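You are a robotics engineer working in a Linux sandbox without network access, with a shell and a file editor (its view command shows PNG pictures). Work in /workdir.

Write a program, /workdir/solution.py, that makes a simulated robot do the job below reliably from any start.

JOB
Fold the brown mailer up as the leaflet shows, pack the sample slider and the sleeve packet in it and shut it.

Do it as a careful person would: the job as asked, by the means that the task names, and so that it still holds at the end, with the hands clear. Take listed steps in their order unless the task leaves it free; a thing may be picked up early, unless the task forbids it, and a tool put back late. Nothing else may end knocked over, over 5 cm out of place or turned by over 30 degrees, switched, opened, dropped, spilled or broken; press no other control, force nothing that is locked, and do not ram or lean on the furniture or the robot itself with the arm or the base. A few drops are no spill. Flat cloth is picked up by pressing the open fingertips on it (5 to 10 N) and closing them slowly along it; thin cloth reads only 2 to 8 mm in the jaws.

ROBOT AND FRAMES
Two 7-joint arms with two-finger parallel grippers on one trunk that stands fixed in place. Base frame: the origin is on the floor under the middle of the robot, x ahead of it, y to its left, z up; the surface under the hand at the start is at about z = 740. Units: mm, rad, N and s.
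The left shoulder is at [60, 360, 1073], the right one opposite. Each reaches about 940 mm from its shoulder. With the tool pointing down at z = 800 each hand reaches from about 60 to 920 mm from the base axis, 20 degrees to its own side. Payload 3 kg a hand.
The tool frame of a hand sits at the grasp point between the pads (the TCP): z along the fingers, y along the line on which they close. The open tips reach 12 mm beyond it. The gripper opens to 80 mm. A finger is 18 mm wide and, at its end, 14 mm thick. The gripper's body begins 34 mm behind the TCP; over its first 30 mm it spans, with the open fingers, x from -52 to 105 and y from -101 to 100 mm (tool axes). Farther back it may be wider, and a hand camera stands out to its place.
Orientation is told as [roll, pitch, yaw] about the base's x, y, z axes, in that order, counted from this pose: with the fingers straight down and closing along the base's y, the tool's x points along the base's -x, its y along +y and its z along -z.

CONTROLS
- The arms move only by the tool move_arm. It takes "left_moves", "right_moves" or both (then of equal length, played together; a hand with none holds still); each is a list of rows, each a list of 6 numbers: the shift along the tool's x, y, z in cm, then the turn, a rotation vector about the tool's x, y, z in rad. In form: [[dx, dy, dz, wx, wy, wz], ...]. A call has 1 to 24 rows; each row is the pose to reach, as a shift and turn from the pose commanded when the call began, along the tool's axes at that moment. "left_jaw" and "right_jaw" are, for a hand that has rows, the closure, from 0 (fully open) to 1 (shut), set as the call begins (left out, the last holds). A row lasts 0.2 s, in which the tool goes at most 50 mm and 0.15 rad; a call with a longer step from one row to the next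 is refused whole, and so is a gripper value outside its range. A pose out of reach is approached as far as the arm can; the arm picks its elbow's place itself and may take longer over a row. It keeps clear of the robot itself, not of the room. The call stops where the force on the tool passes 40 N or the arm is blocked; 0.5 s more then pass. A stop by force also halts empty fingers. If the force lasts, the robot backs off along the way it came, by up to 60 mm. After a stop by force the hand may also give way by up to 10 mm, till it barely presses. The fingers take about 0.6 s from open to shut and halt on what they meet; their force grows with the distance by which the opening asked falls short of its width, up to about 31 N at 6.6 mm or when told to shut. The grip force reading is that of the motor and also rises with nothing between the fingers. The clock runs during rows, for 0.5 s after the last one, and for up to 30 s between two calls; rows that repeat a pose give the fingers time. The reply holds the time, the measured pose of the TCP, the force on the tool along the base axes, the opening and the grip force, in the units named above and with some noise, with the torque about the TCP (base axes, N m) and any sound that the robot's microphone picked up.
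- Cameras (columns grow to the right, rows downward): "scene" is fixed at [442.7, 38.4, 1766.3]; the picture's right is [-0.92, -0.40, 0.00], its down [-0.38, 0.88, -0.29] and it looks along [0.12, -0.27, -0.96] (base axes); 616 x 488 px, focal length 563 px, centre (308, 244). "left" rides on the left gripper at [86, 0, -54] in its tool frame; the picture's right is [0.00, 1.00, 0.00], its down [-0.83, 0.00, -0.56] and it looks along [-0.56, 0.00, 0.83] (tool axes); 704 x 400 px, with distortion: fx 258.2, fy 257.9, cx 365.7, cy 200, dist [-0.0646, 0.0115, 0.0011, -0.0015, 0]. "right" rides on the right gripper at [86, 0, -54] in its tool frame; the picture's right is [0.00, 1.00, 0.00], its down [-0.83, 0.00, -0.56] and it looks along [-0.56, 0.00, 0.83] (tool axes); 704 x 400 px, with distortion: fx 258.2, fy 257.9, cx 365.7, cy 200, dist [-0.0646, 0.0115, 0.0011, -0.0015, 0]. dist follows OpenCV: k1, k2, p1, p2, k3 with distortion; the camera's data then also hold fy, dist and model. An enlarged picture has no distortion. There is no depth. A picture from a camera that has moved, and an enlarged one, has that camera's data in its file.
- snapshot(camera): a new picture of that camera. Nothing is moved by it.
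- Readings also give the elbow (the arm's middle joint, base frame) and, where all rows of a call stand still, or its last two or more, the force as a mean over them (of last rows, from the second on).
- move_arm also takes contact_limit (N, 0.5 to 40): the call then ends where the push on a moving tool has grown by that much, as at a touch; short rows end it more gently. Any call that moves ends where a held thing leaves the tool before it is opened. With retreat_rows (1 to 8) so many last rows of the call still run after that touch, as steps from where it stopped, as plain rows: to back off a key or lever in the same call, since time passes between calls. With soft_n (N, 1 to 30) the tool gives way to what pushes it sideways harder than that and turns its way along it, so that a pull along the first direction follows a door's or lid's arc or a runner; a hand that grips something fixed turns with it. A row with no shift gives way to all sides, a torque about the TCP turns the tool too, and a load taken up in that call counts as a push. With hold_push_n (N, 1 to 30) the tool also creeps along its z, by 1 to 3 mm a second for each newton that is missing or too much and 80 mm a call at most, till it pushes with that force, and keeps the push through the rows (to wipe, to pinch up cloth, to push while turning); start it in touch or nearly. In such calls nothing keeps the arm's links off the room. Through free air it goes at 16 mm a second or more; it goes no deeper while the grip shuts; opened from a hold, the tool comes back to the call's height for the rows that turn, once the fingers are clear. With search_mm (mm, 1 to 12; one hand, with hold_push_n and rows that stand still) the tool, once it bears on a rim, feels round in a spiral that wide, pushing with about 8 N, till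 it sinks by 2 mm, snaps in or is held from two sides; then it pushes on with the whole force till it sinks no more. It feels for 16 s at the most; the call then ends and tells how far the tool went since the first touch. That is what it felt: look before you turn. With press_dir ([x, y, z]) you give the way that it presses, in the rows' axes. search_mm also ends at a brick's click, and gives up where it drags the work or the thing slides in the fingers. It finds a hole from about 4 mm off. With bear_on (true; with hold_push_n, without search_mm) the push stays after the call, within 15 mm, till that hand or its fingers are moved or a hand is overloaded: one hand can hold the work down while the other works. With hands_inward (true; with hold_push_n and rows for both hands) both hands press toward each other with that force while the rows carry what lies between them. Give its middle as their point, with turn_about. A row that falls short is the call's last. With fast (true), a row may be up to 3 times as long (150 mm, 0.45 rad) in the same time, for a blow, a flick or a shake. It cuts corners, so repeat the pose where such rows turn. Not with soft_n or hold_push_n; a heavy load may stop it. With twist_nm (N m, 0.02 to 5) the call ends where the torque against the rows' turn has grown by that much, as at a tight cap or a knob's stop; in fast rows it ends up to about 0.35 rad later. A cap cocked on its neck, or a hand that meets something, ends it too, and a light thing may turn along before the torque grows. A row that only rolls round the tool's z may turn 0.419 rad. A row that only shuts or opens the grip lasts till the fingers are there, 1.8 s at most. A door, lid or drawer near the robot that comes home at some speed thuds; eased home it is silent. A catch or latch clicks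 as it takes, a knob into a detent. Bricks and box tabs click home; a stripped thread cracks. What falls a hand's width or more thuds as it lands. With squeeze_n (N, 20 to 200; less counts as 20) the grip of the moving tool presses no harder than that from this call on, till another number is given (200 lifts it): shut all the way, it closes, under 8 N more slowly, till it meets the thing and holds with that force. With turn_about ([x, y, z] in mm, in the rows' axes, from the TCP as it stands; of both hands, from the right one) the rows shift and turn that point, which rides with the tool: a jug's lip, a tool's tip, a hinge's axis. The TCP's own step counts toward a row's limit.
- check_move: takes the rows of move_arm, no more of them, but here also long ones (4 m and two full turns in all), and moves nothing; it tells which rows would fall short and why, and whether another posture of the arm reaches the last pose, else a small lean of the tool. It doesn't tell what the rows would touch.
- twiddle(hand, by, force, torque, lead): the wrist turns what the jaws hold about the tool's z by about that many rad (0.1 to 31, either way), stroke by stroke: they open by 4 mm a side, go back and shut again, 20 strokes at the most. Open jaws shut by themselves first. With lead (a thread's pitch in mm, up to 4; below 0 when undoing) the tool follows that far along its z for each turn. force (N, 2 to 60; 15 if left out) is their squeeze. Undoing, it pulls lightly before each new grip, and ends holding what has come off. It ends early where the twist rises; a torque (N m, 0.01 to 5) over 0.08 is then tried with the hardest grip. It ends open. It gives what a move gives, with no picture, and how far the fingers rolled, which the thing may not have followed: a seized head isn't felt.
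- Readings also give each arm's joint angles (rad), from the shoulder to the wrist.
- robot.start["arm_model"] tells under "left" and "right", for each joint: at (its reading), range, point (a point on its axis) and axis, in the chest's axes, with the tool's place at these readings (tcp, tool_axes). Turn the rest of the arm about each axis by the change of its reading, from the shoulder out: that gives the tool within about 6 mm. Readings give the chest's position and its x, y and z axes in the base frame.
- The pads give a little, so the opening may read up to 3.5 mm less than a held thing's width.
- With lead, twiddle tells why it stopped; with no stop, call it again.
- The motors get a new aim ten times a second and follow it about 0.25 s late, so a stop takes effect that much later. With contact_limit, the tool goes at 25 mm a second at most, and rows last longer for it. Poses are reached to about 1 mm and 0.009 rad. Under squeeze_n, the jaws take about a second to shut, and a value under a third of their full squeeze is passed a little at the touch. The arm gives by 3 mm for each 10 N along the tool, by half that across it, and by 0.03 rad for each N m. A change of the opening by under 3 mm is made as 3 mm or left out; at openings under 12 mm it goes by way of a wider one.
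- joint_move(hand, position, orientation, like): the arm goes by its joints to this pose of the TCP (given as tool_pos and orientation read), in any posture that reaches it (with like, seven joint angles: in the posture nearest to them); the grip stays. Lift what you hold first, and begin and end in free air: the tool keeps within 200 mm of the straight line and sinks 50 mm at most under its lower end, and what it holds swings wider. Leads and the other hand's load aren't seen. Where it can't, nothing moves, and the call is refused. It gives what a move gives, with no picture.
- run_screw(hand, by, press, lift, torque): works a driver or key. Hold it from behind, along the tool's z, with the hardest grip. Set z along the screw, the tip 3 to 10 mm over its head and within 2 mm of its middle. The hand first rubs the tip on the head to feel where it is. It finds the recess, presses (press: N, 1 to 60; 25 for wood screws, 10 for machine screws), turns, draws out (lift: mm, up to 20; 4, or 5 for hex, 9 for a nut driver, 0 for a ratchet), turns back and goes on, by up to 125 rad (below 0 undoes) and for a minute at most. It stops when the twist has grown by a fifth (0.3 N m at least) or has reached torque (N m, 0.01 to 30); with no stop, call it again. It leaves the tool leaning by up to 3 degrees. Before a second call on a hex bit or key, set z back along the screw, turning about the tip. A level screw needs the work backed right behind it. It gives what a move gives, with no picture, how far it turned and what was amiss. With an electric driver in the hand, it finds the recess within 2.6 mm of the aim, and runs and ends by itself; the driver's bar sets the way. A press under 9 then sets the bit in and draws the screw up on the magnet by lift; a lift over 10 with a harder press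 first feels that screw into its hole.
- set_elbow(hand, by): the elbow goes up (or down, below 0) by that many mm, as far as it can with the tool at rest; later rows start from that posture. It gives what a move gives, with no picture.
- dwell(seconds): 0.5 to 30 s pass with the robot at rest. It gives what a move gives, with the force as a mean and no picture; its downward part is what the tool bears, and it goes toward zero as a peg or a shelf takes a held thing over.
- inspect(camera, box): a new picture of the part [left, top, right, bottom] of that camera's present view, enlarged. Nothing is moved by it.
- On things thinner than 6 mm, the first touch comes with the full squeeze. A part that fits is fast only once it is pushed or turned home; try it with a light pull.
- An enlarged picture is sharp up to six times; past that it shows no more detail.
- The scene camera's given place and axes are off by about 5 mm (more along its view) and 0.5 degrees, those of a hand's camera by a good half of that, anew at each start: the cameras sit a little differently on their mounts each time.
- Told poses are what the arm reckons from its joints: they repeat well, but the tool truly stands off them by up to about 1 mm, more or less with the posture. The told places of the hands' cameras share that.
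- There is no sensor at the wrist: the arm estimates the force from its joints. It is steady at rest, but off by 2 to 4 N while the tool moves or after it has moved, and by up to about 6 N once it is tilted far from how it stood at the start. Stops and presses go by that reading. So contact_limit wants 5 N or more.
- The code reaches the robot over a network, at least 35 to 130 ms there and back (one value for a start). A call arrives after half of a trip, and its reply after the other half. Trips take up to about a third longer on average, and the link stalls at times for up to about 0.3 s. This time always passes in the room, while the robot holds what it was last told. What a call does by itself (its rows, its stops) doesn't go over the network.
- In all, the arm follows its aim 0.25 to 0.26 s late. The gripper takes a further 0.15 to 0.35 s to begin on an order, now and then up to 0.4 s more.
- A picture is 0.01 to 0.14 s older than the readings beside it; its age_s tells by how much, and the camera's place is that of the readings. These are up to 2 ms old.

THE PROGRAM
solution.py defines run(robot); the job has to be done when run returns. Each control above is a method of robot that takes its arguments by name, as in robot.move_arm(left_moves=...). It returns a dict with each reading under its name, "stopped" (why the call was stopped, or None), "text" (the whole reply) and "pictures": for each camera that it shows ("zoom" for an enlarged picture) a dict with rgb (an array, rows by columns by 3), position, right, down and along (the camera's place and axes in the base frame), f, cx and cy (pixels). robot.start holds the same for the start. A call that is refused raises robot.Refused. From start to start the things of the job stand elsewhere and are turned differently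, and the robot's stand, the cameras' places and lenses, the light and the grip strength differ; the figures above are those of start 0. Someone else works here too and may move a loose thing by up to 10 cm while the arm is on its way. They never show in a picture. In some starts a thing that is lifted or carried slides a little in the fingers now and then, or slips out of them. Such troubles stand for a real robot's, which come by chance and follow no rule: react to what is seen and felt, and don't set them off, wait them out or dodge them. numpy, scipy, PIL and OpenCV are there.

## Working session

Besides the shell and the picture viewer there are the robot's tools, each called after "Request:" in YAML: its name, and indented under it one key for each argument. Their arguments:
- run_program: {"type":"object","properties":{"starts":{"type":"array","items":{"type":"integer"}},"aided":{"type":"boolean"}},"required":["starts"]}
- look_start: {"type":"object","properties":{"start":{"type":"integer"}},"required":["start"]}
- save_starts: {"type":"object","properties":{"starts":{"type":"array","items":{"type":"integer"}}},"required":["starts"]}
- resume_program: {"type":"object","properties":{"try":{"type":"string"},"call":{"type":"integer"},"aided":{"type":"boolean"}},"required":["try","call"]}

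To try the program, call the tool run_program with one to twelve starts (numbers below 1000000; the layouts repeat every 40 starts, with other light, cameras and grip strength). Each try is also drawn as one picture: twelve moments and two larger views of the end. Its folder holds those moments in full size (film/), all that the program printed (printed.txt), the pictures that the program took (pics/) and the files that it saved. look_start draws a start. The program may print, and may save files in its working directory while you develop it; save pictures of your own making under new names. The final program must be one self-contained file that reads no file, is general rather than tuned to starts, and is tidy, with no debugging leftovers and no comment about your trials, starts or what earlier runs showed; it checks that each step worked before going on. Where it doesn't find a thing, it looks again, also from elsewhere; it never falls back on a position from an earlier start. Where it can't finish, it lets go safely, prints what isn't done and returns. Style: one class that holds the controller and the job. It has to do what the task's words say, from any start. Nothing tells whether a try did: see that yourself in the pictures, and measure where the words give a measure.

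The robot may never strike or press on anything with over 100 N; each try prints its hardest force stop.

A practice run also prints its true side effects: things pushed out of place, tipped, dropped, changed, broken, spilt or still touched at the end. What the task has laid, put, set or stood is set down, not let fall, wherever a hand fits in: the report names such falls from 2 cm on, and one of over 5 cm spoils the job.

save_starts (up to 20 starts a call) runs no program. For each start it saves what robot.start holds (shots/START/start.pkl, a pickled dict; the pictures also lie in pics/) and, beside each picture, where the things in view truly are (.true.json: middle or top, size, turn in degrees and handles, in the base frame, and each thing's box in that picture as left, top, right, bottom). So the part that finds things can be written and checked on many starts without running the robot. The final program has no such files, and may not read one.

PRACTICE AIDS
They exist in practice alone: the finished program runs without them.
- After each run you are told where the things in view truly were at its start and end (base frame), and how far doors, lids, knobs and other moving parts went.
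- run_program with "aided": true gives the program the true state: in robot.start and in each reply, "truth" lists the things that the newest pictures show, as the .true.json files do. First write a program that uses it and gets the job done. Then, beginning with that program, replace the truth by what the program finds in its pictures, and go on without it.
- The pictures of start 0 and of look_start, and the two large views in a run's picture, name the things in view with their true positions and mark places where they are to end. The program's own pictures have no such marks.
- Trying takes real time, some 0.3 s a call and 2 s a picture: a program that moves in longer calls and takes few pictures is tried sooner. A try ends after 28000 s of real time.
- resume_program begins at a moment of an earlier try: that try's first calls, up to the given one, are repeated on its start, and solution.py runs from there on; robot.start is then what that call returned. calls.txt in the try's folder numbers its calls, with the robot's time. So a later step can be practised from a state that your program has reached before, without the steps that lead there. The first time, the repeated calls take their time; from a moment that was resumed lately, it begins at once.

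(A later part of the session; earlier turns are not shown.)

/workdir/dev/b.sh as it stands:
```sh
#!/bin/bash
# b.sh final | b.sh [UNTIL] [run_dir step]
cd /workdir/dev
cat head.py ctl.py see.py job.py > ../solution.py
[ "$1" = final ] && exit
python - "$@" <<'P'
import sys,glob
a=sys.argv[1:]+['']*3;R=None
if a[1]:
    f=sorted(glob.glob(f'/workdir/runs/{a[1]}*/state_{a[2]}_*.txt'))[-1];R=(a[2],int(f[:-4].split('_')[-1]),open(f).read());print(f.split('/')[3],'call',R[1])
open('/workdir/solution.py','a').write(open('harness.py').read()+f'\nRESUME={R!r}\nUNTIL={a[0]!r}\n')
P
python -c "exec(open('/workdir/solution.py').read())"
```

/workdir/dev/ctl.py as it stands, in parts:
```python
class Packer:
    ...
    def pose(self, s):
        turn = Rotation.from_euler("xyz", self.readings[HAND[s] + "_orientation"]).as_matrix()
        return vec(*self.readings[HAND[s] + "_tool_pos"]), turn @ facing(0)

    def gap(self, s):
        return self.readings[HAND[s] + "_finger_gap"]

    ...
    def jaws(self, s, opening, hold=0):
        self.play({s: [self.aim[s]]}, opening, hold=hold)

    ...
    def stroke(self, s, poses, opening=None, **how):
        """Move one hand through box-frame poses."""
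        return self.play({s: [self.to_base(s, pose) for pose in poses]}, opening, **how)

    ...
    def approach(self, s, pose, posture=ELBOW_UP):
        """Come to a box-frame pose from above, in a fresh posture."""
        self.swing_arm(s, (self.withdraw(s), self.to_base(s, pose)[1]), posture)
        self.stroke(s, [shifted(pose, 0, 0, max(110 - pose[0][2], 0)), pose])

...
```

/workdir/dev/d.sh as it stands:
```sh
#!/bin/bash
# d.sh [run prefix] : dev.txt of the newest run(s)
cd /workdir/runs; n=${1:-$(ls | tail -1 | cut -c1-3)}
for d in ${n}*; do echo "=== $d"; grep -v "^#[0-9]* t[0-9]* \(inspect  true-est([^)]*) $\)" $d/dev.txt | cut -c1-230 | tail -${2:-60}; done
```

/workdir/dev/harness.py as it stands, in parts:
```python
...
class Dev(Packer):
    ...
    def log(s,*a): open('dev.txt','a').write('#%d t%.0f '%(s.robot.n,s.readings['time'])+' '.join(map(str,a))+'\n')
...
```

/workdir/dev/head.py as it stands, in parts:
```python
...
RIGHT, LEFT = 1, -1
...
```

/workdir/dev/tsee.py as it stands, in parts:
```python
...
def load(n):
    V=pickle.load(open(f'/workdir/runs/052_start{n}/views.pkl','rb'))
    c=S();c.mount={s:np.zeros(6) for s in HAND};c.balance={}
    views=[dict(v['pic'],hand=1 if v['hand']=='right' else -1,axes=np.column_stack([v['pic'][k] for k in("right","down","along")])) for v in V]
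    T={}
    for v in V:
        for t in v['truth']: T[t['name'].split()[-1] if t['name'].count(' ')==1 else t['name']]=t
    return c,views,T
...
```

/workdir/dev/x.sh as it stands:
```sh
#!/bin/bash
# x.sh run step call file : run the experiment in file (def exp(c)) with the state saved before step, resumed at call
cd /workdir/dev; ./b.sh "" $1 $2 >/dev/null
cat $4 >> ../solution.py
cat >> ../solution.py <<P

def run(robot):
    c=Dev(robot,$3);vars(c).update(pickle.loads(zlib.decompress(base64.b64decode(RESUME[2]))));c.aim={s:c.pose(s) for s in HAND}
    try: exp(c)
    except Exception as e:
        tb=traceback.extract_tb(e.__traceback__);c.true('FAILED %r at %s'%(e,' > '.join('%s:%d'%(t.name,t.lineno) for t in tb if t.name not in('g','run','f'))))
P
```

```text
truly, parts that move: brown mailer right inner wall turns from 90 (shut) to 0 (open) degrees: 0 at the start, 0 to 0 on the way, -0 at the end; brown mailer right wall top turns from 90 (shut) to 0 (open) degrees: 0 at the start, 0 to 0.1 on the way, 0.1 at the end; brown mailer right outer wall turns from 90 (shut) to 0 (open) degrees: -0 at the start, -2.8 to 0.3 on the way, 0.1 at the end; brown mailer right back ear turns from 90 (shut) to 0 (open) degrees: 0 at the start, -0.3 to 151.3 on the way, 151.3 at the end; brown mailer right front ear turns from 90 (shut) to 0 (open) degrees: -0 at the start, -0 to 155.5 on the way, 88.7 at the end; brown mailer left wall top turns from 90 (shut) to 0 (open) degrees: 0 at the start, 0 to 0.1 on the way, 0.1 at the end; brown mailer left inner wall turns from 90 (shut) to 0 (open) degrees: 0 at the start, 0 to 0 on the way, -0 at the end; brown mailer left outer wall turns from 90 (shut) to 0 (open) degrees: -0 at the start, -0.1 to 0.4 on the way, 0.2 at the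 end
FAILED Setback('stopped in row 24 (left hand): the arm was blocked (arm near the other arm); the commanded pose is now the measured one') at right_ears:998 > fold_ears:794 > stroke:232 > play:195

start 20: the program ran to its end; ended at 816 s after 428 calls; force stops 0; side effects: none; picture: runs/066_start20/film.png
truly, at the start (base frame, mm): brown mailer middle [526.0, 55.0, 741.0], turned 51.0 degrees; sample slider middle [704.0, 323.0, 749.0], turned 154.0 degrees; brown mailer inside top [523.0, 57.0, 743.0], turned 51.0 degrees; sleeve packet middle [491.0, -214.0, 749.0], turned 68.0 degrees; brown mailer left front ear middle [520.0, -86.0, 741.0], turned to -0.0 degrees (shut 90.0, open 0.0); brown mailer left outer wall middle [448.0, -43.0, 741.0], turned to -0.0 degrees (shut 90.0, open 0.0); brown mailer left wall top middle [426.0, -70.0, 741.0], turned to 0.0 degrees (shut 90.0, open 0.0); brown mailer front wall middle [592.0, 2.0, 741.0], turned to 0.0 degrees (shut 90.0, open 0.0); brown mailer left inner wall middle [404.0, -96.0, 741.0], turned to 0.0 degrees (shut 90.0, open 0.0); brown mailer right lid wing middle [459.0, 243.0, 741.0], turned to 0.0 degrees (shut 90.0, open 0.0); brown mailer right back ear middle [532.0, 196.0, 741.0], turned to 0.0 degrees (shut 90.0, open 0.0); brown mailer left back ear middle [389.0, 19.0, 741.0], turned to 0.0 degrees (shut 90.0, open 0.0); brown mailer right wall top middle [626.0, 180.0, 741.0], turned to 0.0 degrees (shut 90.0, open 0.0); brown mailer right outer wall middle [604.0, 152.0, 741.0], turned to -0.0 degrees (shut 90.0, open 0.0); brown mailer lid middle [394.0, 161.0, 741.0], turned to -0.0 degrees (shut 90.0, open 0.0); brown mailer right inner wall middle [647.0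, 206.0, 741.0], turned to 0.0 degrees (shut 90.0, open 0.0)
truly, at the end (base frame, mm): brown mailer right wall top middle [400.0, 3.0, 805.0], turned to 80.8 degrees (shut 90.0, open 0.0); brown mailer lid middle [490.0, 4.0, 803.0], turned to 91.1 degrees (shut 90.0, open 0.0); brown mailer front wall middle [489.0, 58.0, 773.0], turned to 89.4 degrees (shut 90.0, open 0.0); brown mailer tuck flap middle [489.0, 55.0, 773.0], turned to 88.5 degrees (shut 90.0, open 0.0); brown mailer back wall middle [491.0, -49.0, 773.0], turned to 90.9 degrees (shut 90.0, open 0.0); brown mailer right lid wing middle [408.0, 2.0, 779.0], turned to 91.7 degrees (shut 90.0, open 0.0); brown mailer right outer wall middle [396.0, 3.0, 773.0], turned to 89.6 degrees (shut 90.0, open 0.0); brown mailer left wall top middle [580.0, 6.0, 805.0], turned to 80.1 degrees (shut 90.0, open 0.0); brown mailer left inner wall middle [576.0, 6.0, 775.0], turned to 99.1 degrees (shut 90.0, open 0.0); brown mailer left outer wall middle [583.0, 6.0, 773.0], turned to 89.6 degrees (shut 90.0, open 0.0)
truly, parts that move: brown mailer left front ear turns from 90 (shut) to 0 (open) degrees: -0 at the start, -0 to 158.3 on the way, 89.5 at the end; brown mailer left outer wall turns from 90 (shut) to 0 (open) degrees: -0 at the start, -0.1 to 90.4 on the way, 89.6 at the end; brown mailer left wall top turns from 90 (shut) to 0 (open) degrees: 0 at the start, 0 to 99 on the way, 80.1 at the end; brown mailer front wall turns from 90 (shut) to 0 (open) degrees: 0 at the start, -3.1 to 92.9 on the way, 89.4 at the end; brown mailer left inner wall turns from 90 (shut) to 0 (open) degrees: 0 at the start, 0 to 110.8 on the way, 99.1 at the end; brown mailer right lid wing turns from 90 (shut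) to 0 (open) degrees: 0 at the start, -1.3 to 159.5 on the way, 91.7 at the end; brown mailer right back ear turns from 90 (shut) to 0 (open) degrees: 0 at the start, -0.1 to 161.5 on the way, 89.5 at the end; brown mailer left back ear turns from 90 (shut) to 0 (open) degrees: 0 at the start, -1.1 to 161.8 on the way, 89.5 at the end
OK
```

```bash
cd /workdir; for s in 38 10 0 1; do d=runs/066_start$s; echo "=== $s"; grep -A30 "== raise_walls" $d/dev.txt | cut -c1-200; n=$(grep "== raise_walls" $d/dev.txt | cut -d' ' -f1 | tr -d '#'); python - $d $n <<'P'
import sys,json,numpy as np
for l in open(sys.argv[1]+'/log.txt'):
    r=json.loads(l)
    if r['n']>=int(sys.argv[2])+14:
        f=lambda k:np.round(r[k]).astype(int).tolist()
        print(r['n'],'L',f('left_tool_pos'),f('left_wrist_force'),'R',f('right_tool_pos'),f('right_wrist_force'),'%.1f'%r['right_finger_gap'],*[r['truth'].get(k) for k in ('mailer','front','back')])
P
done; grep -h grip runs/066*/dev.txt | sed 's/.*grip/grip/' | cut -c1-10 | tr '\n' ' '; ls -d runs/066* | cut -d_ -f2 | tr '\n' ' '
```

```text
=== 38
#91 t148 == raise_walls edge 439.0
#99 t161     look  share 1.00
#99 t161 inspect  true-est(-1.4 1.8 z2 0.5) 
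#112 t189   ! stopped in row 4 (right hand): the force on the tool passed its limit at 40 N (the readings are from after the stop); the commanded pose is now the measured one
#112 t189 FAILED Setback('stopped in row 4 (right hand): the force on the tool passed its limit at 40 N (the readings are from after the stop); the commanded pose is now the measured one') at raise_wa
105 L [572, 34, 820] [0, 0, 0] R [422, -70, 827] [1, -1, 1] 80.0 [516.0, 1.0, 742.0, -90.0] -0.0 -0.0
106 L [572, 34, 770] [0, 2, 1] R [423, -71, 828] [0, 1, 1] 80.0 [516.0, 1.0, 742.0, -90.0] -0.0 -0.0
107 L [572, 34, 762] [0, 2, 2] R [423, -71, 827] [0, 1, 1] 80.0 [516.0, 1.0, 742.0, -90.0] -0.0 -0.0
108 L [573, 34, 759] [-6, 3, 20] R [423, -71, 828] [0, 1, 1] 80.0 [516.0, 1.0, 741.0, -90.0] -0.0 -0.0
109 L [573, 34, 759] [-6, 2, 20] R [434, -71, 749] [0, -1, 0] 80.0 [516.0, 1.0, 741.0, -90.0] -0.0 -0.0
110 L [575, 34, 758] [1, 2, 18] R [471, -70, 800] [-3, 0, -1] 80.0 [519.0, 0.0, 741.0, -89.0] 58.5 0.0
111 L [575, 34, 758] [1, 1, 18] R [472, -70, 801] [-4, -2, 1] 16.3 [519.0, 0.0, 741.0, -89.0] 89.8 -0.0
112 L [575, 34, 759] [0, 2, 2] R [472, -69, 798] [0, -1, 0] 15.8 [556.0, 2.0, 741.0, -85.0] 49.7 0.0
=== 10
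#77 t126 == raise_walls edge 391.0
#85 t142     look  share 1.00
#85 t142 inspect  true-est(0.0 0.3 z2 0.0) 
#97 t167   ! stopped in row 1 (left hand): the force on the tool passed its limit at 40 N (the readings are from after the stop); the commanded pose is now the measured one
#97 t167 FAILED Setback('stopped in row 1 (left hand): the force on the tool passed its limit at 40 N (the readings are from after the stop); the commanded pose is now the measured one') at raise_wall
91 L [526, 34, 820] [1, 1, -1] R [375, -68, 827] [1, -2, -2] 79.8 [468.0, 0.0, 742.0, -91.0] -0.0 -0.0
92 L [526, 34, 770] [2, 1, -1] R [375, -69, 828] [1, -2, -2] 79.8 [468.0, 0.0, 742.0, -91.0] -0.0 -0.0
93 L [526, 34, 762] [0, 3, 0] R [375, -69, 828] [1, -2, -2] 79.8 [468.0, 0.0, 742.0, -91.0] -0.0 -0.0
94 L [526, 34, 758] [-5, 4, 19] R [375, -69, 828] [1, -2, -2] 79.8 [468.0, 0.0, 741.0, -91.0] -0.0 -0.0
95 L [526, 34, 758] [-6, 4, 20] R [387, -69, 750] [0, -1, -2] 79.8 [468.0, 0.0, 741.0, -91.0] -0.0 -0.0
96 L [528, 34, 758] [3, 2, 16] R [424, -69, 800] [-2, 1, -3] 80.0 [471.0, -1.0, 741.0, -90.0] 60.6 0.0
97 L [529, 34, 758] [1, 3, 0] R [424, -69, 800] [0, -2, -1] 16.0 [499.0, 5.0, 742.0, -79.0] 51.5 0.3
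=== 0
#59 t92 == raise_walls edge 389.0
#67 t105     look  share 0.99
#67 t105 inspect  true-est(-1.1 1.8 z2 -0.1) 
#81 t134 pinch 1 front wall true-est(-1.1 3.8 z1 0.9) front=88
#92 t161   ! stopped in row 14 (right hand): the force on the tool passed its limit at 49 N (the readings are from after the stop); the commanded pose is now the measured one
#92 t161 FAILED Setback('stopped in row 14 (right hand): the force on the tool passed its limit at 49 N (the readings are from after the stop); the commanded pose is now the measured one') at raise_wa
73 L [523, 33, 820] [-1, 1, -1] R [374, -71, 827] [1, 0, -1] 80.1 [467.0, 0.0, 742.0, -91.0] -0.0 -0.0
74 L [523, 32, 770] [2, 0, 0] R [373, -70, 828] [0, 0, -1] 80.1 [467.0, 0.0, 742.0, -91.0] -0.0 -0.0
75 L [524, 33, 761] [0, 1, 0] R [373, -70, 828] [0, 0, -1] 80.1 [467.0, 0.0, 742.0, -91.0] -0.0 -0.0
76 L [523, 32, 758] [-4, 2, 18] R [373, -70, 828] [0, 0, -2] 80.1 [467.0, 0.0, 741.0, -91.0] 0.0 -0.0
77 L [524, 32, 758] [-4, 2, 18] R [385, -71, 748] [0, -2, -2] 80.1 [467.0, 0.0, 741.0, -91.0] 0.0 -0.0
78 L [525, 33, 758] [2, -1, 16] R [421, -70, 799] [-4, -1, -2] 80.1 [469.0, -1.0, 741.0, -90.0] 58.6 -0.0
79 L [525, 33, 758] [2, -1, 16] R [422, -70, 801] [-4, -1, -1] 16.7 [469.0, -1.0, 741.0, -90.0] 89.9 -0.0
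80 L [525, 33, 758] [3, -2, 16] R [410, -70, 798] [-5, -2, 16] 17.2 [469.0, -1.0, 741.0, -90.0] 78.3 -0.0
81 L [525, 33, 758] [3, -1, 16] R [413, -70, 799] [-1, -5, 20] 2.9 [469.0, 0.0, 741.0, -90.0] 87.5 -0.0
82 L [524, 33, 775] [0, 0, -1] R [413, -70, 799] [1, -2, 18] 2.9 [469.0, 0.0, 741.0, -90.0] 87.5 -0.0
83 L [524, 33, 775] [0, 1, -1] R [373, -69, 799] [6, 1, 16] 3.2 [433.0, 0.0, 742.0, -91.0] 85.5 -0.2
84 L [625, 56, 785] [0, 0, 0] R [373, -69, 798] [4, 2, 15] 3.2 [433.0, 0.0, 744.0, -91.0] 87.4 -0.3
85 L [624, 55, 771] [1, 1, 1] R [373, -69, 798] [4, 0, 15] 3.2 [433.0, 0.0, 744.0, -91.0] 87.8 -1.2
86 L [625, 56, 762] [-1, 1, 0] R [373, -69, 798] [4, 2, 16] 3.1 [432.0, 0.0, 743.0, -91.0] 86.7 -2.0
87 L [625, 56, 758] [-2, 2, 10] R [373, -69, 799] [4, 1, 16] 3.1 [432.0, 0.0, 742.0, -91.0] 85.4 -2.1
88 L [628, 57, 758] [5, 2, 9] R [532, -72, 900] [2, -2, 25] 5.3 [498.0, -2.0, 795.0, -90.0] 19.6 97.8
89 L [650, 245, 850] [1, 0, 0] R [532, -72, 900] [2, -2, 24] 5.4 [498.0, -2.0, 795.0, -90.0] 19.9 97.7
90 L [650, 245, 850] [0, 0, 0] R [598, -74, 850] [4, -3, 12] 3.2 [512.0, -2.0, 779.0, -91.0] -1.5 138.3
91 L [650, 245, 850] [-1, 0, 0] R [598, -74, 850] [4, -3, 12] 3.2 [512.0, -2.0, 779.0, -91.0] -1.5 138.4
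92 L [649, 245, 850] [0, 1, -1] R [443, -72, 906] [-1, -1, 0] 2.7 [458.0, -2.0, 796.0, -91.0] 14.0 74.7
=== 1
#71 t112 == raise_walls edge 344.0
#79 t125     look  share 1.00
#79 t125 inspect  true-est(-0.4 -1.0 z2 -0.0) 
#89 t145   ! stopped in row 6 (left hand): the force on the tool passed its limit at 40 N (the readings are from after the stop); the commanded pose is now the measured one
#89 t145 FAILED Setback('stopped in row 6 (left hand): the force on the tool passed its limit at 40 N (the readings are from after the stop); the commanded pose is now the measured one') at raise_wall
85 L [482, 34, 820] [2, 0, 0] R [332, -69, 827] [-2, 1, 2] 80.0 [423.0, 0.0, 742.0, -91.0] -0.0 -0.0
86 L [483, 33, 770] [1, 0, -1] R [332, -70, 827] [-2, 1, 2] 80.0 [423.0, 0.0, 742.0, -91.0] -0.0 -0.0
87 L [482, 33, 761] [2, 1, -1] R [332, -70, 827] [-2, 1, 2] 80.0 [423.0, 0.0, 742.0, -91.0] -0.0 -0.0
88 L [483, 33, 758] [-4, 2, 20] R [332, -70, 827] [-2, 1, 2] 80.0 [423.0, 0.0, 741.0, -91.0] -0.0 -0.0
89 L [483, 35, 759] [0, 2, 0] R [333, -70, 753] [-2, -1, 0] 80.0 [422.0, 1.0, 743.0, -91.0] -6.2 1.3
grip 31 tr grip 41 tr grip 33 tr grip 35 tr grip 41 tr grip 39.5 grip 21 tr grip 29.9 grip 39.5 grip 38.7 grip 22 tr grip 42 tr start0 start1 start10 start12 start18 start20 start24 start25 start32 start36 start38 start39 
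```

```bash
cd /workdir; cat > dev/rl.py <<'P'
import sys,json,numpy as np,re,glob
# rl.py run : the presses of roll_side
for d in sorted(glob.glob(f'/workdir/runs/{sys.argv[1]}*')):
    L=[json.loads(l) for l in open(d+'/log.txt')];T={}
    marks=[(int(m[1]),m[2]) for m in re.finditer(r'#(\d+) t\d+ (square_up 1|raise_side -1)',open(d+'/dev.txt').read())]
    for n0,what in marks:
        if len(sys.argv)>2 and sys.argv[2] not in what: continue
        h,o=('right','left') if 'square' in what else ('left','right');print(d.split('/')[-1],h)
        for r in L:
            T.update(r['truth'])
            if n0+8<=r['n']<=n0+int(sys.argv[3] if len(sys.argv)>3 else 26):
                m=T['mailer'];p=np.array(r[h+'_tool_pos'])-m[:3]
                print(' ',r['n'],'x %.1f z %.1f gap %.1f grip %.0f'%(abs(p[1]),r[h+'_tool_pos'][2]-740,r[h+'_finger_gap'],r[h+'_gripper_force']),np.round(r[h+'_wrist_force']).astype(int),'hold',np.round(r[o+'_wrist_force']).astype(int),'z%.0f'%m[2],*[T.get(k) for k in (h+' outer',h+' top',h+' inner','back','front')])
                if r['n']>n0+12 and r[h+'_tool_pos'][2]>800: break
P
python dev/rl.py 066_start24 "" 28; python dev/rl.py 066_start39 raise; python dev/rl.py 066_start18; grep -h "!" runs/066_start{24,39,18}/dev.txt | cut -c1-100
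```

```text
066_start24 right
  177 x 80.8 z 35.4 gap 32.6 grip 1 [-3  3  1] hold [-2 -1 13] z742 89.5 97.8 55.4 85.9 90.9
  178 x 83.5 z 35.6 gap 23.0 grip 3 [0 7 0] hold [-1 -3 11] z742 89.1 95.8 65.9 85.9 90.9
  179 x 87.6 z 37.4 gap 15.0 grip 11 [-1  3  4] hold [ 0 -6 10] z741 89.3 74.8 96.8 86.0 90.8
  180 x 89.6 z 38.0 gap 9.3 grip 20 [-2  2  7] hold [ 2 -5  8] z741 90.0 71.0 109.1 86.0 90.8
  181 x 89.5 z 38.1 gap 15.4 grip 1 [-1  2  1] hold [ 0 -3 11] z742 89.6 70.0 105.5 86.0 90.8
  182 x 89.4 z 38.2 gap 9.9 grip 7 [0 0 1] hold [-1 -3 11] z741 89.9 69.3 109.5 86.0 90.7
  183 x 90.4 z 32.0 gap 9.6 grip 2 [-1 -1  2] hold [-1 -1  1] z742 90.0 83.5 96.9 87.4 90.8
  184 x 90.0 z 31.8 gap 9.9 grip 2 [-5 -4 16] hold [ 0 -3 10] z741 90.0 84.5 95.9 87.9 91.0
  185 x 89.9 z 34.3 gap 9.6 grip 2 [ 0  2 -3] hold [ 0 -2  9] z743 89.6 84.7 95.7 87.9 91.0
  186 x 89.9 z 35.4 gap 23.7 grip 0 [0 0 0] hold [ 0 -2  8] z742 89.6 84.6 95.0 87.9 91.0
  187 x 194.2 z 142.5 gap 23.7 grip 0 [-1 -1  0] hold [ 0 -2  9] z742 89.6 84.6 95.0 88.0 91.1
066_start24 left
  227 x 79.9 z 35.5 gap 31.4 grip 2 [ 0 -2  0] hold [-2 -3 10] z742 90.4 99.1 52.4 88.2 89.7
  228 x 83.4 z 35.7 gap 24.0 grip 5 [ 0 -3  3] hold [ 0 -1  8] z741 89.7 98.4 61.7 88.2 89.6
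  229 x 85.2 z 36.6 gap 20.2 grip 18 [-2 -6  2] hold [0 4 5] z741 89.0 88.8 75.7 88.2 89.5
  230 x 85.9 z 36.7 gap 19.2 grip 15 [-1 -6  2] hold [0 4 6] z741 89.0 85.3 80.8 88.2 89.4
  231 x 86.8 z 37.2 gap 17.6 grip 7 [-1 -3  0] hold [0 1 7] z741 89.0 80.7 87.5 88.2 89.4
  232 x 88.4 z 37.5 gap 14.7 grip 17 [-1  0  2] hold [-1  0  8] z741 90.1 72.8 98.7 88.2 89.4
  233 x 88.2 z 36.7 gap 14.7 grip 17 [-7  2 25] hold [0 0 7] z741 90.4 72.0 99.8 88.2 89.3
  234 x 89.3 z 36.5 gap 12.8 grip 10 [ 0 -2  2] hold [-1  0  7] z741 89.9 70.4 104.1 88.2 89.3
  235 x 87.6 z 35.3 gap 16.3 grip 3 [ 0 -3  1] hold [-1  1  8] z741 89.2 75.6 95.3 88.2 89.4
  236 x 90.1 z 36.1 gap 10.2 grip 8 [-1  2  4] hold [-1 -1  8] z741 90.4 68.7 109.3 88.2 89.4
  237 x 90.2 z 33.6 gap 10.2 grip 8 [-4  8 20] hold [1 0 7] z741 90.4 68.7 110.0 88.2 89.4
  238 x 90.0 z 34.1 gap 9.9 grip 8 [0 2 1] hold [-1 -3  8] z742 90.2 68.9 109.9 88.2 89.4
  239 x 88.9 z 35.3 gap 15.4 grip 0 [ 0 -2  2] hold [ 0 -1  8] z741 89.4 72.0 101.4 88.2 89.4
  240 x 89.2 z 35.5 gap 12.5 grip 7 [-1  0  2] hold [ 0 -1  8] z741 90.2 69.3 105.9 88.2 89.4
  241 x 89.1 z 33.6 gap 12.5 grip 8 [-6  4 20] hold [ 0 -2  8] z741 90.2 69.3 106.3 88.2 89.4
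  242 x 89.6 z 34.6 gap 12.2 grip 7 [-1  0  0] hold [-1 -2  8] z742 89.7 69.6 106.4 88.2 89.4
  243 x 89.4 z 35.8 gap 24.0 grip 0 [-1 -1  1] hold [ 0 -1  8] z742 89.7 69.7 106.4 88.2 89.4
  244 x 194.5 z 142.8 gap 24.0 grip 0 [0 0 0] hold [ 1 -2  8] z742 89.7 69.7 106.4 88.2 89.4
066_start39 left
  227 x 79.1 z 35.1 gap 30.4 grip 3 [ 0  1 -1] hold [-2 -2  9] z741 90.4 99.1 53.8 88.1 89.9
  228 x 83.3 z 35.7 gap 22.1 grip 2 [ 0  1 -1] hold [0 0 0] z742 89.6 88.9 74.8 88.2 89.8
  229 x 83.3 z 35.7 gap 22.1 grip 2 [ 0  2 -1] hold [-3 -2 11] z741 89.6 88.9 74.6 88.2 89.9
  230 x 86.6 z 37.5 gap 14.3 grip 18 [-1  0  4] hold [-1  0  8] z741 90.4 71.6 100.5 88.2 89.8
  231 x 89.7 z 36.9 gap 9.2 grip 41 [-1 -1 -1] hold [-1  0 -1] z742 89.8 77.2 103.1 88.2 89.6
066_start18 right
  180 x 81.4 z 35.5 gap 32.3 grip 1 [-1  4  1] hold [-1 -1 14] z742 88.2 77.7 77.3 87.9 91.3
  181 x 85.6 z 35.7 gap 22.8 grip 1 [-1  5  0] hold [-1 -1 13] z742 88.9 74.9 91.1 87.8 91.3
  182 x 89.5 z 36.0 gap 12.2 grip 2 [-2  7 -1] hold [ 0 -2 13] z742 89.7 69.5 106.7 87.4 91.2
  183 x 89.6 z 35.7 gap 8.9 grip 40 [-3  1  4] hold [2 0 1] z742 90.0 70.6 109.5 86.9 91.0
#183 t376   ! heard: click, click
#183 t376   ! stopped in row 6 (right hand): the held thing left the tool; the commanded pose is now
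#31 t57   ! stopped in row 5 (left hand): the force on the tool changed by as much as was asked; the
#184 t385   ! heard: click, click
#228 t465   ! stopped in row 4 (left hand): the held thing left the tool; the commanded pose is now 
#231 t468   ! stopped in row 2 (right hand): the force on the tool passed its limit at 40 N (the rea
#183 t370   ! stopped in row 1 (left hand): the force on the tool passed its limit at 40 N (the read
```

```bash
cd /workdir; cat > dev/rl2.py <<'P'
import sys,json,numpy as np,re,glob
for d in sorted(sum((glob.glob(f'/workdir/runs/{a}*') for a in sys.argv[1:]),[])):
    L={r['n']:r for r in map(json.loads,open(d+'/log.txt'))};txt=open(d+'/dev.txt').read()
    for m in re.finditer(r'#(\d+) t\d+   ! heard: (.*)',txt):
        n=int(m[1])+1
        h='right' if 'roll_side 1' not in txt[:m.start()] else 'left';print(d.split('/')[-1],h,m[2])
        T={}
        for k in sorted(L):
            r=L[k];T.update(r['truth'])
            if n-int(4)<=k<=n:
                o,t,i=[T[h+x] for x in(' outer',' top',' inner')];s=lambda a:np.sin(np.radians(a));c=lambda a:np.cos(np.radians(a))
                x=93.3+63*c(o)+6.8*c(o+t)+62*c(o+t+i);z=1.5+63*s(o)+6.8*s(o+t)+63.3*s(o+t+i)
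                print('  ',k,'z %.1f gap %.1f grip %.0f Fz %.0f'%(r[h+'_tool_pos'][2]-740,r[h+'_finger_gap'],r[h+'_gripper_force'],r[h+'_wrist_force'][2]),o,t,i,'tab %.1f %.1f'%(x,z))
P
python dev/rl2.py 066_start36 066_start32 066_start25 064_start16 062_start29 | cut -c1-90
```

```text
062_start29 right click, click
   167 z 35.7 gap 8.9 grip 45 Fz 6 90.3 68.2 111.8 tab 87.0 3.7
   168 z 34.8 gap 14.9 grip 0 Fz 2 89.6 68.2 105.4 tab 80.1 4.2
   169 z 35.0 gap 9.2 grip 6 Fz 1 90.4 68.6 111.3 tab 86.8 3.6
   170 z 32.8 gap 9.6 grip 7 Fz 19 90.4 81.0 99.3 tab 86.9 2.2
   171 z 33.5 gap 9.6 grip 6 Fz -4 90.1 81.1 99.3 tab 87.0 2.2
062_start29 left click, click
   217 z 37.2 gap 8.9 grip 45 Fz 2 90.0 70.1 110.0 tab 87.0 3.5
   218 z 37.1 gap 14.9 grip 0 Fz 0 89.9 69.6 109.0 tab 85.4 3.6
   219 z 37.2 gap 9.2 grip 7 Fz 0 90.0 69.8 110.2 tab 86.9 3.5
   220 z 32.9 gap 9.2 grip 8 Fz 16 89.7 80.6 99.8 tab 87.0 2.3
   221 z 34.6 gap 9.2 grip 8 Fz -3 89.7 80.6 99.8 tab 87.0 2.3
064_start16 right click, click
   205 z 38.2 gap 9.0 grip 32 Fz 7 90.0 69.8 110.2 tab 86.9 3.5
   206 z 38.5 gap 15.4 grip 2 Fz -0 89.4 72.0 101.5 tab 79.9 3.9
   207 z 38.7 gap 10.1 grip 8 Fz 4 89.9 69.5 108.8 tab 85.1 3.6
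   208 z 32.6 gap 9.4 grip 6 Fz 16 90.3 80.8 99.5 tab 86.9 2.3
   209 z 34.2 gap 9.4 grip 6 Fz -0 89.8 80.9 99.5 tab 87.0 2.3
064_start16 left click, click
   254 z 37.1 gap 9.2 grip 32 Fz 6 90.2 75.7 104.5 tab 86.9 2.9
   255 z 37.2 gap 15.2 grip 0 Fz 2 89.6 78.7 100.5 tab 85.8 2.6
   256 z 37.2 gap 9.4 grip 4 Fz 2 89.7 79.7 100.6 tab 86.9 2.5
   257 z 32.7 gap 9.4 grip 4 Fz 16 90.4 81.3 99.0 tab 86.9 2.2
   258 z 33.4 gap 9.4 grip 4 Fz 0 90.2 81.3 99.0 tab 86.9 2.2
066_start25 right click, click
   217 z 35.1 gap 8.9 grip 29 Fz 3 90.3 68.6 111.4 tab 87.0 3.6
   218 z 35.4 gap 15.4 grip 0 Fz 1 89.7 68.4 106.9 tab 81.9 4.0
   219 z 35.5 gap 9.2 grip 2 Fz 1 90.0 69.3 110.7 tab 86.9 3.6
   220 z 32.8 gap 10.5 grip 5 Fz 17 90.4 79.8 99.4 tab 85.7 2.4
   221 z 34.2 gap 10.0 grip 4 Fz -1 90.2 79.9 99.7 tab 86.2 2.4
066_start25 left click, click
   266 z 37.5 gap 9.2 grip 29 Fz 5 90.0 73.6 106.6 tab 87.0 3.1
   267 z 37.6 gap 15.1 grip 0 Fz -0 89.6 79.0 100.2 tab 85.8 2.6
   268 z 37.5 gap 9.5 grip 4 Fz 0 89.7 79.8 100.5 tab 86.9 2.4
   269 z 33.0 gap 9.7 grip 4 Fz 15 90.3 81.8 98.3 tab 86.7 2.1
   270 z 34.1 gap 9.5 grip 4 Fz -4 89.8 82.1 98.3 tab 87.0 2.2
066_start32 right click, click
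   197 z 35.6 gap 8.8 grip 39 Fz -1 90.0 68.4 111.7 tab 87.1 3.7
   198 z 35.3 gap 15.0 grip 0 Fz -1 89.7 68.3 107.7 tab 82.7 3.9
   199 z 35.4 gap 9.2 grip 5 Fz -1 90.0 69.3 110.7 tab 86.9 3.6
   200 z 32.6 gap 9.5 grip 6 Fz 20 89.7 81.3 99.1 tab 87.0 2.3
   201 z 34.3 gap 9.5 grip 6 Fz -2 89.7 81.6 98.8 tab 87.0 2.2
066_start32 left click, click
   247 z 36.5 gap 8.8 grip 39 Fz 3 90.1 69.9 110.2 tab 87.0 3.5
   248 z 36.6 gap 15.0 grip 0 Fz -0 89.9 69.5 109.2 tab 85.5 3.6
   249 z 36.6 gap 9.2 grip 6 Fz -0 90.0 70.8 109.3 tab 87.0 3.4
   250 z 32.6 gap 9.5 grip 7 Fz 15 90.4 80.0 100.3 tab 86.9 2.3
   251 z 34.5 gap 9.5 grip 6 Fz -1 89.8 80.1 100.2 tab 86.9 2.4
066_start36 right click, click
   183 z 35.8 gap 8.8 grip 38 Fz 2 90.3 68.1 111.9 tab 87.0 3.7
   184 z 35.9 gap 15.2 grip 1 Fz -2 89.7 68.3 106.5 tab 81.4 4.0
   185 z 36.4 gap 9.2 grip 4 Fz -1 90.2 68.7 111.3 tab 87.0 3.6
   186 z 32.5 gap 9.9 grip 7 Fz 19 90.4 79.5 100.1 tab 86.2 2.4
   187 z 34.6 gap 9.5 grip 5 Fz -1 89.9 80.0 100.3 tab 86.9 2.4
066_start36 left click, click
   228 z 35.6 gap 42.0 grip 0 Fz 2 89.6 98.6 44.5 tab 49.4 13.2
   229 z 35.7 gap 32.3 grip 1 Fz 0 89.4 98.4 52.8 tab 56.8 8.4
   230 z 35.7 gap 23.1 grip 10 Fz 0 89.1 97.5 63.7 tab 66.6 4.1
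   231 z 34.2 gap 12.3 grip 0 Fz -0 89.6 80.3 99.0 tab 85.9 2.4
   232 z 35.6 gap 12.3 grip 0 Fz -1 89.6 80.3 99.0 tab 85.9 2.4
```

```bash
cd /workdir; grep "raise_side -1\|== left_side\|square_up" runs/066_start24/dev.txt; cd dev; cat > x1.py <<'P'
def exp(c):
    s=LEFT;h='left';c.holder=RIGHT
    c.things['mailer']=STATE
    def L(tag):
        T=c.T;o,t,i=[T[h+x]['now'] for x in(' outer',' top',' inner')];S=lambda a:np.sin(np.radians(a));C=lambda a:np.cos(np.radians(a))
        c.log(tag,o,t,i,'tab %.1f %.1f'%(93.3+63*C(o)+6.8*C(o+t)+62*C(o+t+i),1.5+63*S(o)+6.8*S(o+t)+63.3*S(o+t+i)),'gap %.1f grip %.0f z %.1f'%(c.gap(s),c.readings[h+'_gripper_force'],c.pose(s)[0][2]-740),np.round(c.readings[h+'_wrist_force']).astype(int),np.round(c.readings['right_wrist_force']).astype(int))
    tip=c.lower_tip
    c.approach(s, tip(240, 130, 55, 42));c.jaws(s, 42);c.stroke(s, [tip(240, 50, 55, 42)])
    for p in ((190, 41, 55),(160,41,55),(140,41,55),(125,41,55),(110,41,55), (96, 41, 55), (95.5, 40, 40),(95.5,40,26), (95.5, 40, 12),(95.5, 36, 0),(95.5,30,0), (95.5, 23, 0)):
        c.stroke(s,[tip(*p,42)],step=10,turn=4.6);L(p)
P
cat > stt.py <<'P'
import sys,pickle,glob
V=pickle.load(open(glob.glob(f'/workdir/runs/{sys.argv[1]}/views.pkl')[0],'rb'))
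v=[v for v in V if v['n']>int(sys.argv[2])] or V[-1:]
print('STATE='+repr({k:round(float(x),2) for k,x in v[0]['state'].items()}))
P
python stt.py 066_start24 219 | tee -a x1.py | cut -c1-400; ./x.sh 066_start24 left_side 219 x1.py
```

```text
#169 t348 square_up 1 true-est(-1.3 1.6 z2 -0.6) 
#192 t390 == left_side edge 290.0
#219 t436 raise_side -1 true-est(-0.6 0.8 z2 -0.4) 
STATE={'x': 425.8, 'y': -2.29, 'yaw': -89.68, 'front': 90.36, 'back': 88.16, 'lid': -2.22, 'tuck': 1.43, 'right front ear': 90.0, 'right back ear': 89.98, 'right wing': -2.03, 'right outer': 89.79, 'right top': 81.0, 'right inner': 99.0, 'left front ear': 91.0, 'left back ear': 92.02, 'left wing': 0.08, 'left outer': 0.11, 'left top': 0.4, 'left inner': 0.19}
```

Request:
resume_program:
  try: "runs/066_start24"
  call: 219
  aided: true

```text
start 24: the program ran to its end; ended at 459 s after 17 calls; force stops 0; side effects: sample box front is still touched; sample box left side is still touched; sample box left inner is still touched; picture: runs/067_start24/film.png
truly, at the start (base frame, mm): brown mailer middle [459.0, -36.0, 741.0], turned -96.0 degrees; sample slider middle [354.0, 345.0, 749.0], turned 176.0 degrees; brown mailer inside top [463.0, -37.0, 743.0], turned -96.0 degrees; sleeve packet middle [625.0, -344.0, 749.0], turned 163.0 degrees; brown mailer left inner wall middle [480.0, 157.0, 741.0], turned to 0.0 degrees (shut 90.0, open 0.0); brown mailer left wall top middle [476.0, 123.0, 741.0], turned to 0.0 degrees (shut 90.0, open 0.0); brown mailer right back ear middle [531.0, -158.0, 741.0], turned to 0.0 degrees (shut 90.0, open 0.0); brown mailer left outer wall middle [473.0, 88.0, 741.0], turned to -0.0 degrees (shut 90.0, open 0.0); brown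 mailer left back ear middle [555.0, 68.0, 741.0], turned to 0.0 degrees (shut 90.0, open 0.0); brown mailer right lid wing middle [617.0, -159.0, 741.0], turned to 0.0 degrees (shut 90.0, open 0.0); brown mailer right wall top middle [442.0, -195.0, 741.0], turned to 0.0 degrees (shut 90.0, open 0.0); brown mailer right outer wall middle [446.0, -161.0, 741.0], turned to -0.0 degrees (shut 90.0, open 0.0); brown mailer right inner wall middle [439.0, -229.0, 741.0], turned to 0.0 degrees (shut 90.0, open 0.0); brown mailer left lid wing middle [639.0, 50.0, 741.0], turned to 0.0 degrees (shut 90.0, open 0.0); brown mailer left front ear middle [388.0, 86.0, 741.0], turned to -0.0 degrees (shut 90.0, open 0.0); brown mailer back wall middle [544.0, -45.0, 741.0], turned to -0.0 degrees (shut 90.0, open 0.0)
truly, at the end (base frame, mm): brown mailer middle [428.0, -2.0, 741.0], turned -90.0 degrees; brown mailer inside top [432.0, -2.0, 743.0], turned -90.0 degrees; sleeve packet middle [625.0, -344.0, 749.0], turned 163.0 degrees; brown mailer left inner wall middle [428.0, 64.0, 779.0], turned to 40.5 degrees (shut 90.0, open 0.0); brown mailer left outer wall middle [427.0, 91.0, 773.0], turned to 90.4 degrees (shut 90.0, open 0.0); brown mailer left wall top middle [427.0, 87.0, 804.0], turned to 99.4 degrees (shut 90.0, open 0.0); brown mailer left front ear middle [397.0, 88.0, 772.0], turned to 90.8 degrees (shut 90.0, open 0.0); brown mailer left back ear middle [459.0, 88.0, 772.0], turned to 91.0 degrees (shut 90.0, open 0.0); brown mailer right inner wall middle [428.0, -88.0, 774.0], turned to 94.8 degrees (shut 90.0, open 0.0); brown mailer right wall top middle [428.0, -92.0, 805.0], turned to 84.5 degrees (shut 90.0, open 0.0); brown mailer right outer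 wall middle [428.0, -95.0, 773.0], turned to 89.6 degrees (shut 90.0, open 0.0); brown mailer front wall middle [374.0, -2.0, 773.0], turned to 89.8 degrees (shut 90.0, open 0.0); brown mailer back wall middle [483.0, -2.0, 773.0], turned to 88.2 degrees (shut 90.0, open 0.0); brown mailer left lid wing middle [486.0, 104.0, 857.0], turned to 0.1 degrees (shut 90.0, open 0.0); brown mailer lid middle [487.0, -2.0, 857.0], turned to -1.1 degrees (shut 90.0, open 0.0); brown mailer right lid wing middle [488.0, -107.0, 857.0], turned to -1.2 degrees (shut 90.0, open 0.0)
truly, parts that move: brown mailer left inner wall turns from 90 (shut) to 0 (open) degrees: 0 at the start, 0 to 40.5 on the way, 40.5 at the end; brown mailer left wall top turns from 90 (shut) to 0 (open) degrees: 0 at the start, 0 to 99.4 on the way, 99.4 at the end; brown mailer right back ear turns from 90 (shut) to 0 (open) degrees: 0 at the start, -0.4 to 158.1 on the way, 89.5 at the end; brown mailer left outer wall turns from 90 (shut) to 0 (open) degrees: -0 at the start, -0.1 to 90.5 on the way, 90.4 at the end; brown mailer left back ear turns from 90 (shut) to 0 (open) degrees: 0 at the start, 0 to 161 on the way, 91 at the end; brown mailer right lid wing turns from 90 (shut) to 0 (open) degrees: 0 at the start, -1.4 to 2.4 on the way, -1.2 at the end; brown mailer right wall top turns from 90 (shut) to 0 (open) degrees: 0 at the start, 0 to 98.1 on the way, 84.5 at the end; brown mailer right outer wall turns from 90 (shut) to 0 (open) degrees: -0 at the start, -2.3 to 90.4 on the way, 89.6 at the end
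```

```bash
cd /workdir; dev/d.sh "" 60
```

```text
=== 067_start24
#225 t445 (190, 41, 55) 53.7 1.3 1.4 tab 168.8 110.6 gap 41.9 grip 0 z 65.5 [-3 -4  1] [-2 -2 10]
#226 t446 (160, 41, 55) 69.5 1.3 1.4 tab 136.6 127.2 gap 41.9 grip 0 z 64.9 [-3 -4  1] [-2 -3 10]
#227 t448 (140, 41, 55) 81.9 1.3 1.4 tab 108.8 133.6 gap 41.9 grip 0 z 65.6 [-2 -2  2] [-1 -2 10]
#228 t448 (125, 41, 55) 90.4 4.4 2.7 tab 84.2 134.0 gap 41.9 grip 0 z 65.9 [-1 -2  1] [-1 -2  9]
#229 t450 (110, 41, 55) 90.5 23.9 10.2 tab 54.7 122.8 gap 41.0 grip 0 z 65.3 [1 4 1] [-2 -6 10]
#230 t450 (96, 41, 55) 90.5 55.5 8.6 tab 31.1 95.5 gap 41.9 grip 0 z 65.7 [-3  0  4] [-2 -5  8]
#231 t452 (95.5, 40, 40) 90.5 78.9 8.4 tab 24.1 68.2 gap 42.2 grip 0 z 63.4 [ 0 -2  3] [-1 -5  9]
#232 t453 (95.5, 40, 26) 90.3 94.0 8.0 tab 25.6 50.5 gap 42.2 grip 0 z 60.8 [ 0 -2  2] [-2 -3  8]
#233 t455 (95.5, 40, 12) 90.4 99.3 14.4 tab 29.6 37.5 gap 42.2 grip 1 z 57.5 [-1 -1  3] [-1 -3  8]
#234 t457 (95.5, 36, 0) 90.4 99.4 29.5 tab 38.2 23.2 gap 42.2 grip 0 z 49.3 [-1  0  3] [ 0 -1  7]
#235 t458 (95.5, 30, 0) 90.4 99.4 34.8 tab 42.0 18.9 gap 42.2 grip 1 z 43.7 [1 1 4] [-1 -2  7]
#236 t458 (95.5, 23, 0) 90.4 99.4 40.4 tab 46.5 14.7 gap 42.6 grip 1 z 36.7 [0 1 4] [-1 -2  7]
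```

```bash
cd /workdir/dev; python - <<'P'
s=open('x1.py').read()
a=s.index("    c.approach");b=s.index("STATE={")
s=s[:a]+'''    c.approach(s, tip(240, 130, 55, 42));c.jaws(s, 42);c.stroke(s, [tip(240, 66, 55, 42)])
    for p in ((190, 66, 55),(125,66,55),(112,66,55), (99, 66, 55),(99,54,55),(97,41,55), (95.5, 40, 40),(95.5,40,26), (95.5, 40, 12),(95.5, 36, 0), (95.5, 23, 0)):
        c.stroke(s,[tip(*p,42)],step=10,turn=4.6);L(p)
    for opening in (32, 22, 12):
        c.stroke(s, [tip(95.5, 24, 0, opening)], opening, hold=3);L(opening)
    c.stroke(s, [tip(95, 24, 0, 9.8)], 0, hold=6,squeeze_n=20);L(0)
    c.jaws(s, 15);L(15)
    c.jaws(s, 8, hold=4);L(8)
    c.stroke(s, [tip(95, 14, 0, 9.8)], step=1.3);L('press')
'''+s[b:]
open('x1.py','w').write(s)
P
./x.sh 066_start24 left_side 219 x1.py
```

```text
(no output)
```

Request:
resume_program:
  try: "runs/066_start24"
  call: 219
  aided: true

```text
start 24: the program ran to its end; ended at 452 s after 12 calls; force stops 1, the hardest at 40 N; side effects: sample box front is still touched; sample box left inner is still touched; picture: runs/068_start24/film.png
truly, at the start (base frame, mm): brown mailer middle [459.0, -36.0, 741.0], turned -96.0 degrees; sample slider middle [354.0, 345.0, 749.0], turned 176.0 degrees; brown mailer inside top [463.0, -37.0, 743.0], turned -96.0 degrees; sleeve packet middle [625.0, -344.0, 749.0], turned 163.0 degrees; brown mailer left inner wall middle [480.0, 157.0, 741.0], turned to 0.0 degrees (shut 90.0, open 0.0); brown mailer left wall top middle [476.0, 123.0, 741.0], turned to 0.0 degrees (shut 90.0, open 0.0); brown mailer right back ear middle [531.0, -158.0, 741.0], turned to 0.0 degrees (shut 90.0, open 0.0); brown mailer left outer wall middle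 [473.0, 88.0, 741.0], turned to -0.0 degrees (shut 90.0, open 0.0); brown mailer left back ear middle [555.0, 68.0, 741.0], turned to 0.0 degrees (shut 90.0, open 0.0); brown mailer right lid wing middle [617.0, -159.0, 741.0], turned to 0.0 degrees (shut 90.0, open 0.0); brown mailer right wall top middle [442.0, -195.0, 741.0], turned to 0.0 degrees (shut 90.0, open 0.0); brown mailer right outer wall middle [446.0, -161.0, 741.0], turned to -0.0 degrees (shut 90.0, open 0.0); brown mailer right inner wall middle [439.0, -229.0, 741.0], turned to 0.0 degrees (shut 90.0, open 0.0); brown mailer left lid wing middle [639.0, 50.0, 741.0], turned to 0.0 degrees (shut 90.0, open 0.0); brown mailer left front ear middle [388.0, 86.0, 741.0], turned to -0.0 degrees (shut 90.0, open 0.0); brown mailer back wall middle [544.0, -45.0, 741.0], turned to -0.0 degrees (shut 90.0, open 0.0)
truly, at the end (base frame, mm): brown mailer middle [428.0, -16.0, 742.0], turned -91.0 degrees; sample slider middle [363.0, 412.0, 749.0], turned 176.0 degrees; brown mailer inside top [432.0, -16.0, 743.0], turned -91.0 degrees; sleeve packet middle [625.0, -344.0, 749.0], turned 163.0 degrees; brown mailer left inner wall middle [430.0, 99.0, 823.0], turned to -109.6 degrees (shut 90.0, open 0.0); brown mailer left wall top middle [430.0, 74.0, 807.0], turned to 44.4 degrees (shut 90.0, open 0.0); brown mailer left outer wall middle [430.0, 77.0, 773.0], turned to 90.8 degrees (shut 90.0, open 0.0); brown mailer right inner wall middle [426.0, -103.0, 774.0], turned to 94.8 degrees (shut 90.0, open 0.0); brown mailer right wall top middle [426.0, -107.0, 805.0], turned to 84.5 degrees (shut 90.0, open 0.0); brown mailer left front ear middle [399.0, 69.0, 772.0], turned to 102.7 degrees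 (shut 90.0, open 0.0); brown mailer right outer wall middle [426.0, -110.0, 773.0], turned to 89.6 degrees (shut 90.0, open 0.0); brown mailer left back ear middle [461.0, 67.0, 772.0], turned to 103.3 degrees (shut 90.0, open 0.0); brown mailer front wall middle [374.0, -15.0, 773.0], turned to 90.0 degrees (shut 90.0, open 0.0); brown mailer left lid wing middle [489.0, 88.0, 857.0], turned to 0.1 degrees (shut 90.0, open 0.0); brown mailer back wall middle [483.0, -18.0, 773.0], turned to 88.1 degrees (shut 90.0, open 0.0); brown mailer right lid wing middle [484.0, -123.0, 857.0], turned to -1.2 degrees (shut 90.0, open 0.0)
truly, parts that move: brown mailer left inner wall turns from 90 (shut) to 0 (open) degrees: 0 at the start, -140 to 1.4 on the way, -109.6 at the end; brown mailer left wall top turns from 90 (shut) to 0 (open) degrees: 0 at the start, -16.2 to 71 on the way, 44.4 at the end; brown mailer right back ear turns from 90 (shut) to 0 (open) degrees: 0 at the start, 0 to 0 on the way, 0 at the end; brown mailer left outer wall turns from 90 (shut) to 0 (open) degrees: -0 at the start, -0 to 91.3 on the way, 90.8 at the end; brown mailer left back ear turns from 90 (shut) to 0 (open) degrees: 0 at the start, 0 to 117.3 on the way, 103.3 at the end; brown mailer right lid wing turns from 90 (shut) to 0 (open) degrees: 0 at the start, -1.2 to 0 on the way, -1.2 at the end; brown mailer right wall top turns from 90 (shut) to 0 (open) degrees: 0 at the start, 0 to 84.5 on the way, 84.5 at the end; brown mailer right outer wall turns from 90 (shut) to 0 (open) degrees: -0 at the start, -0 to 89.6 on the way, 89.6 at the end
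```

```bash
cd /workdir; dev/d.sh "" 60
```

```text
=== 068_start24
#225 t445 (190, 66, 55) 46.5 1.3 1.4 tab 181.7 100.2 gap 41.9 grip 0 z 90.2 [-2 -4  1] [-2 -3 11]
#226 t447 (125, 66, 55) 80.6 -16.2 -20.9 tab 151.5 113.4 gap 41.9 grip 0 z 92.1 [0 1 6] [-1 -4 10]
#227 t448 (112, 66, 55) 90.4 -12.9 -35.4 tab 140.3 113.6 gap 41.9 grip 0 z 92.4 [0 2 7] [-2 -4 10]
#228 t449 (99, 66, 55) 91.0 0.6 -43.5 tab 133.4 118.4 gap 41.9 grip 0 z 96.6 [-2 13 20] [-2 -7  9]
#229 t450 (99, 54, 55) 91.2 46.1 -103.0 tab 138.2 104.8 gap 41.9 grip 0 z 83.5 [ 0 17 19] [ -2 -13  11]
#230 t451 (97, 41, 55) 91.3 71.0 -140.0 tab 142.8 90.6 gap 41.9 grip 0 z 69.9 [ 0 24 17] [ -4 -17  13]
#231 t452   ! stopped in row 4 (right hand): the force on the tool passed its limit at 40 N (the readings are from after the stop); the commanded pose is now the measured one
#231 t452 FAILED Setback('stopped in row 4 (right hand): the force on the tool passed its limit at 40 N (the readings are from after the stop); the commanded pose is now the measured one') at exp:1114 > stroke:232 > play:195 true-
```

```bash
cd /workdir/dev; sed -i 's/tip(240, 66, 55, 42)/tip(240, 50, 55, 42)/; s/((190, 66, 55),(125,66,55),(112,66,55), (99, 66, 55),(99,54,55),/((190, 41, 55),(142,41,55),(130,68,55),(112,68,55), (99, 66, 55),(99,54,55),/' x1.py; ./x.sh 066_start24 left_side 219 x1.py
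```

```text
(no output)
```

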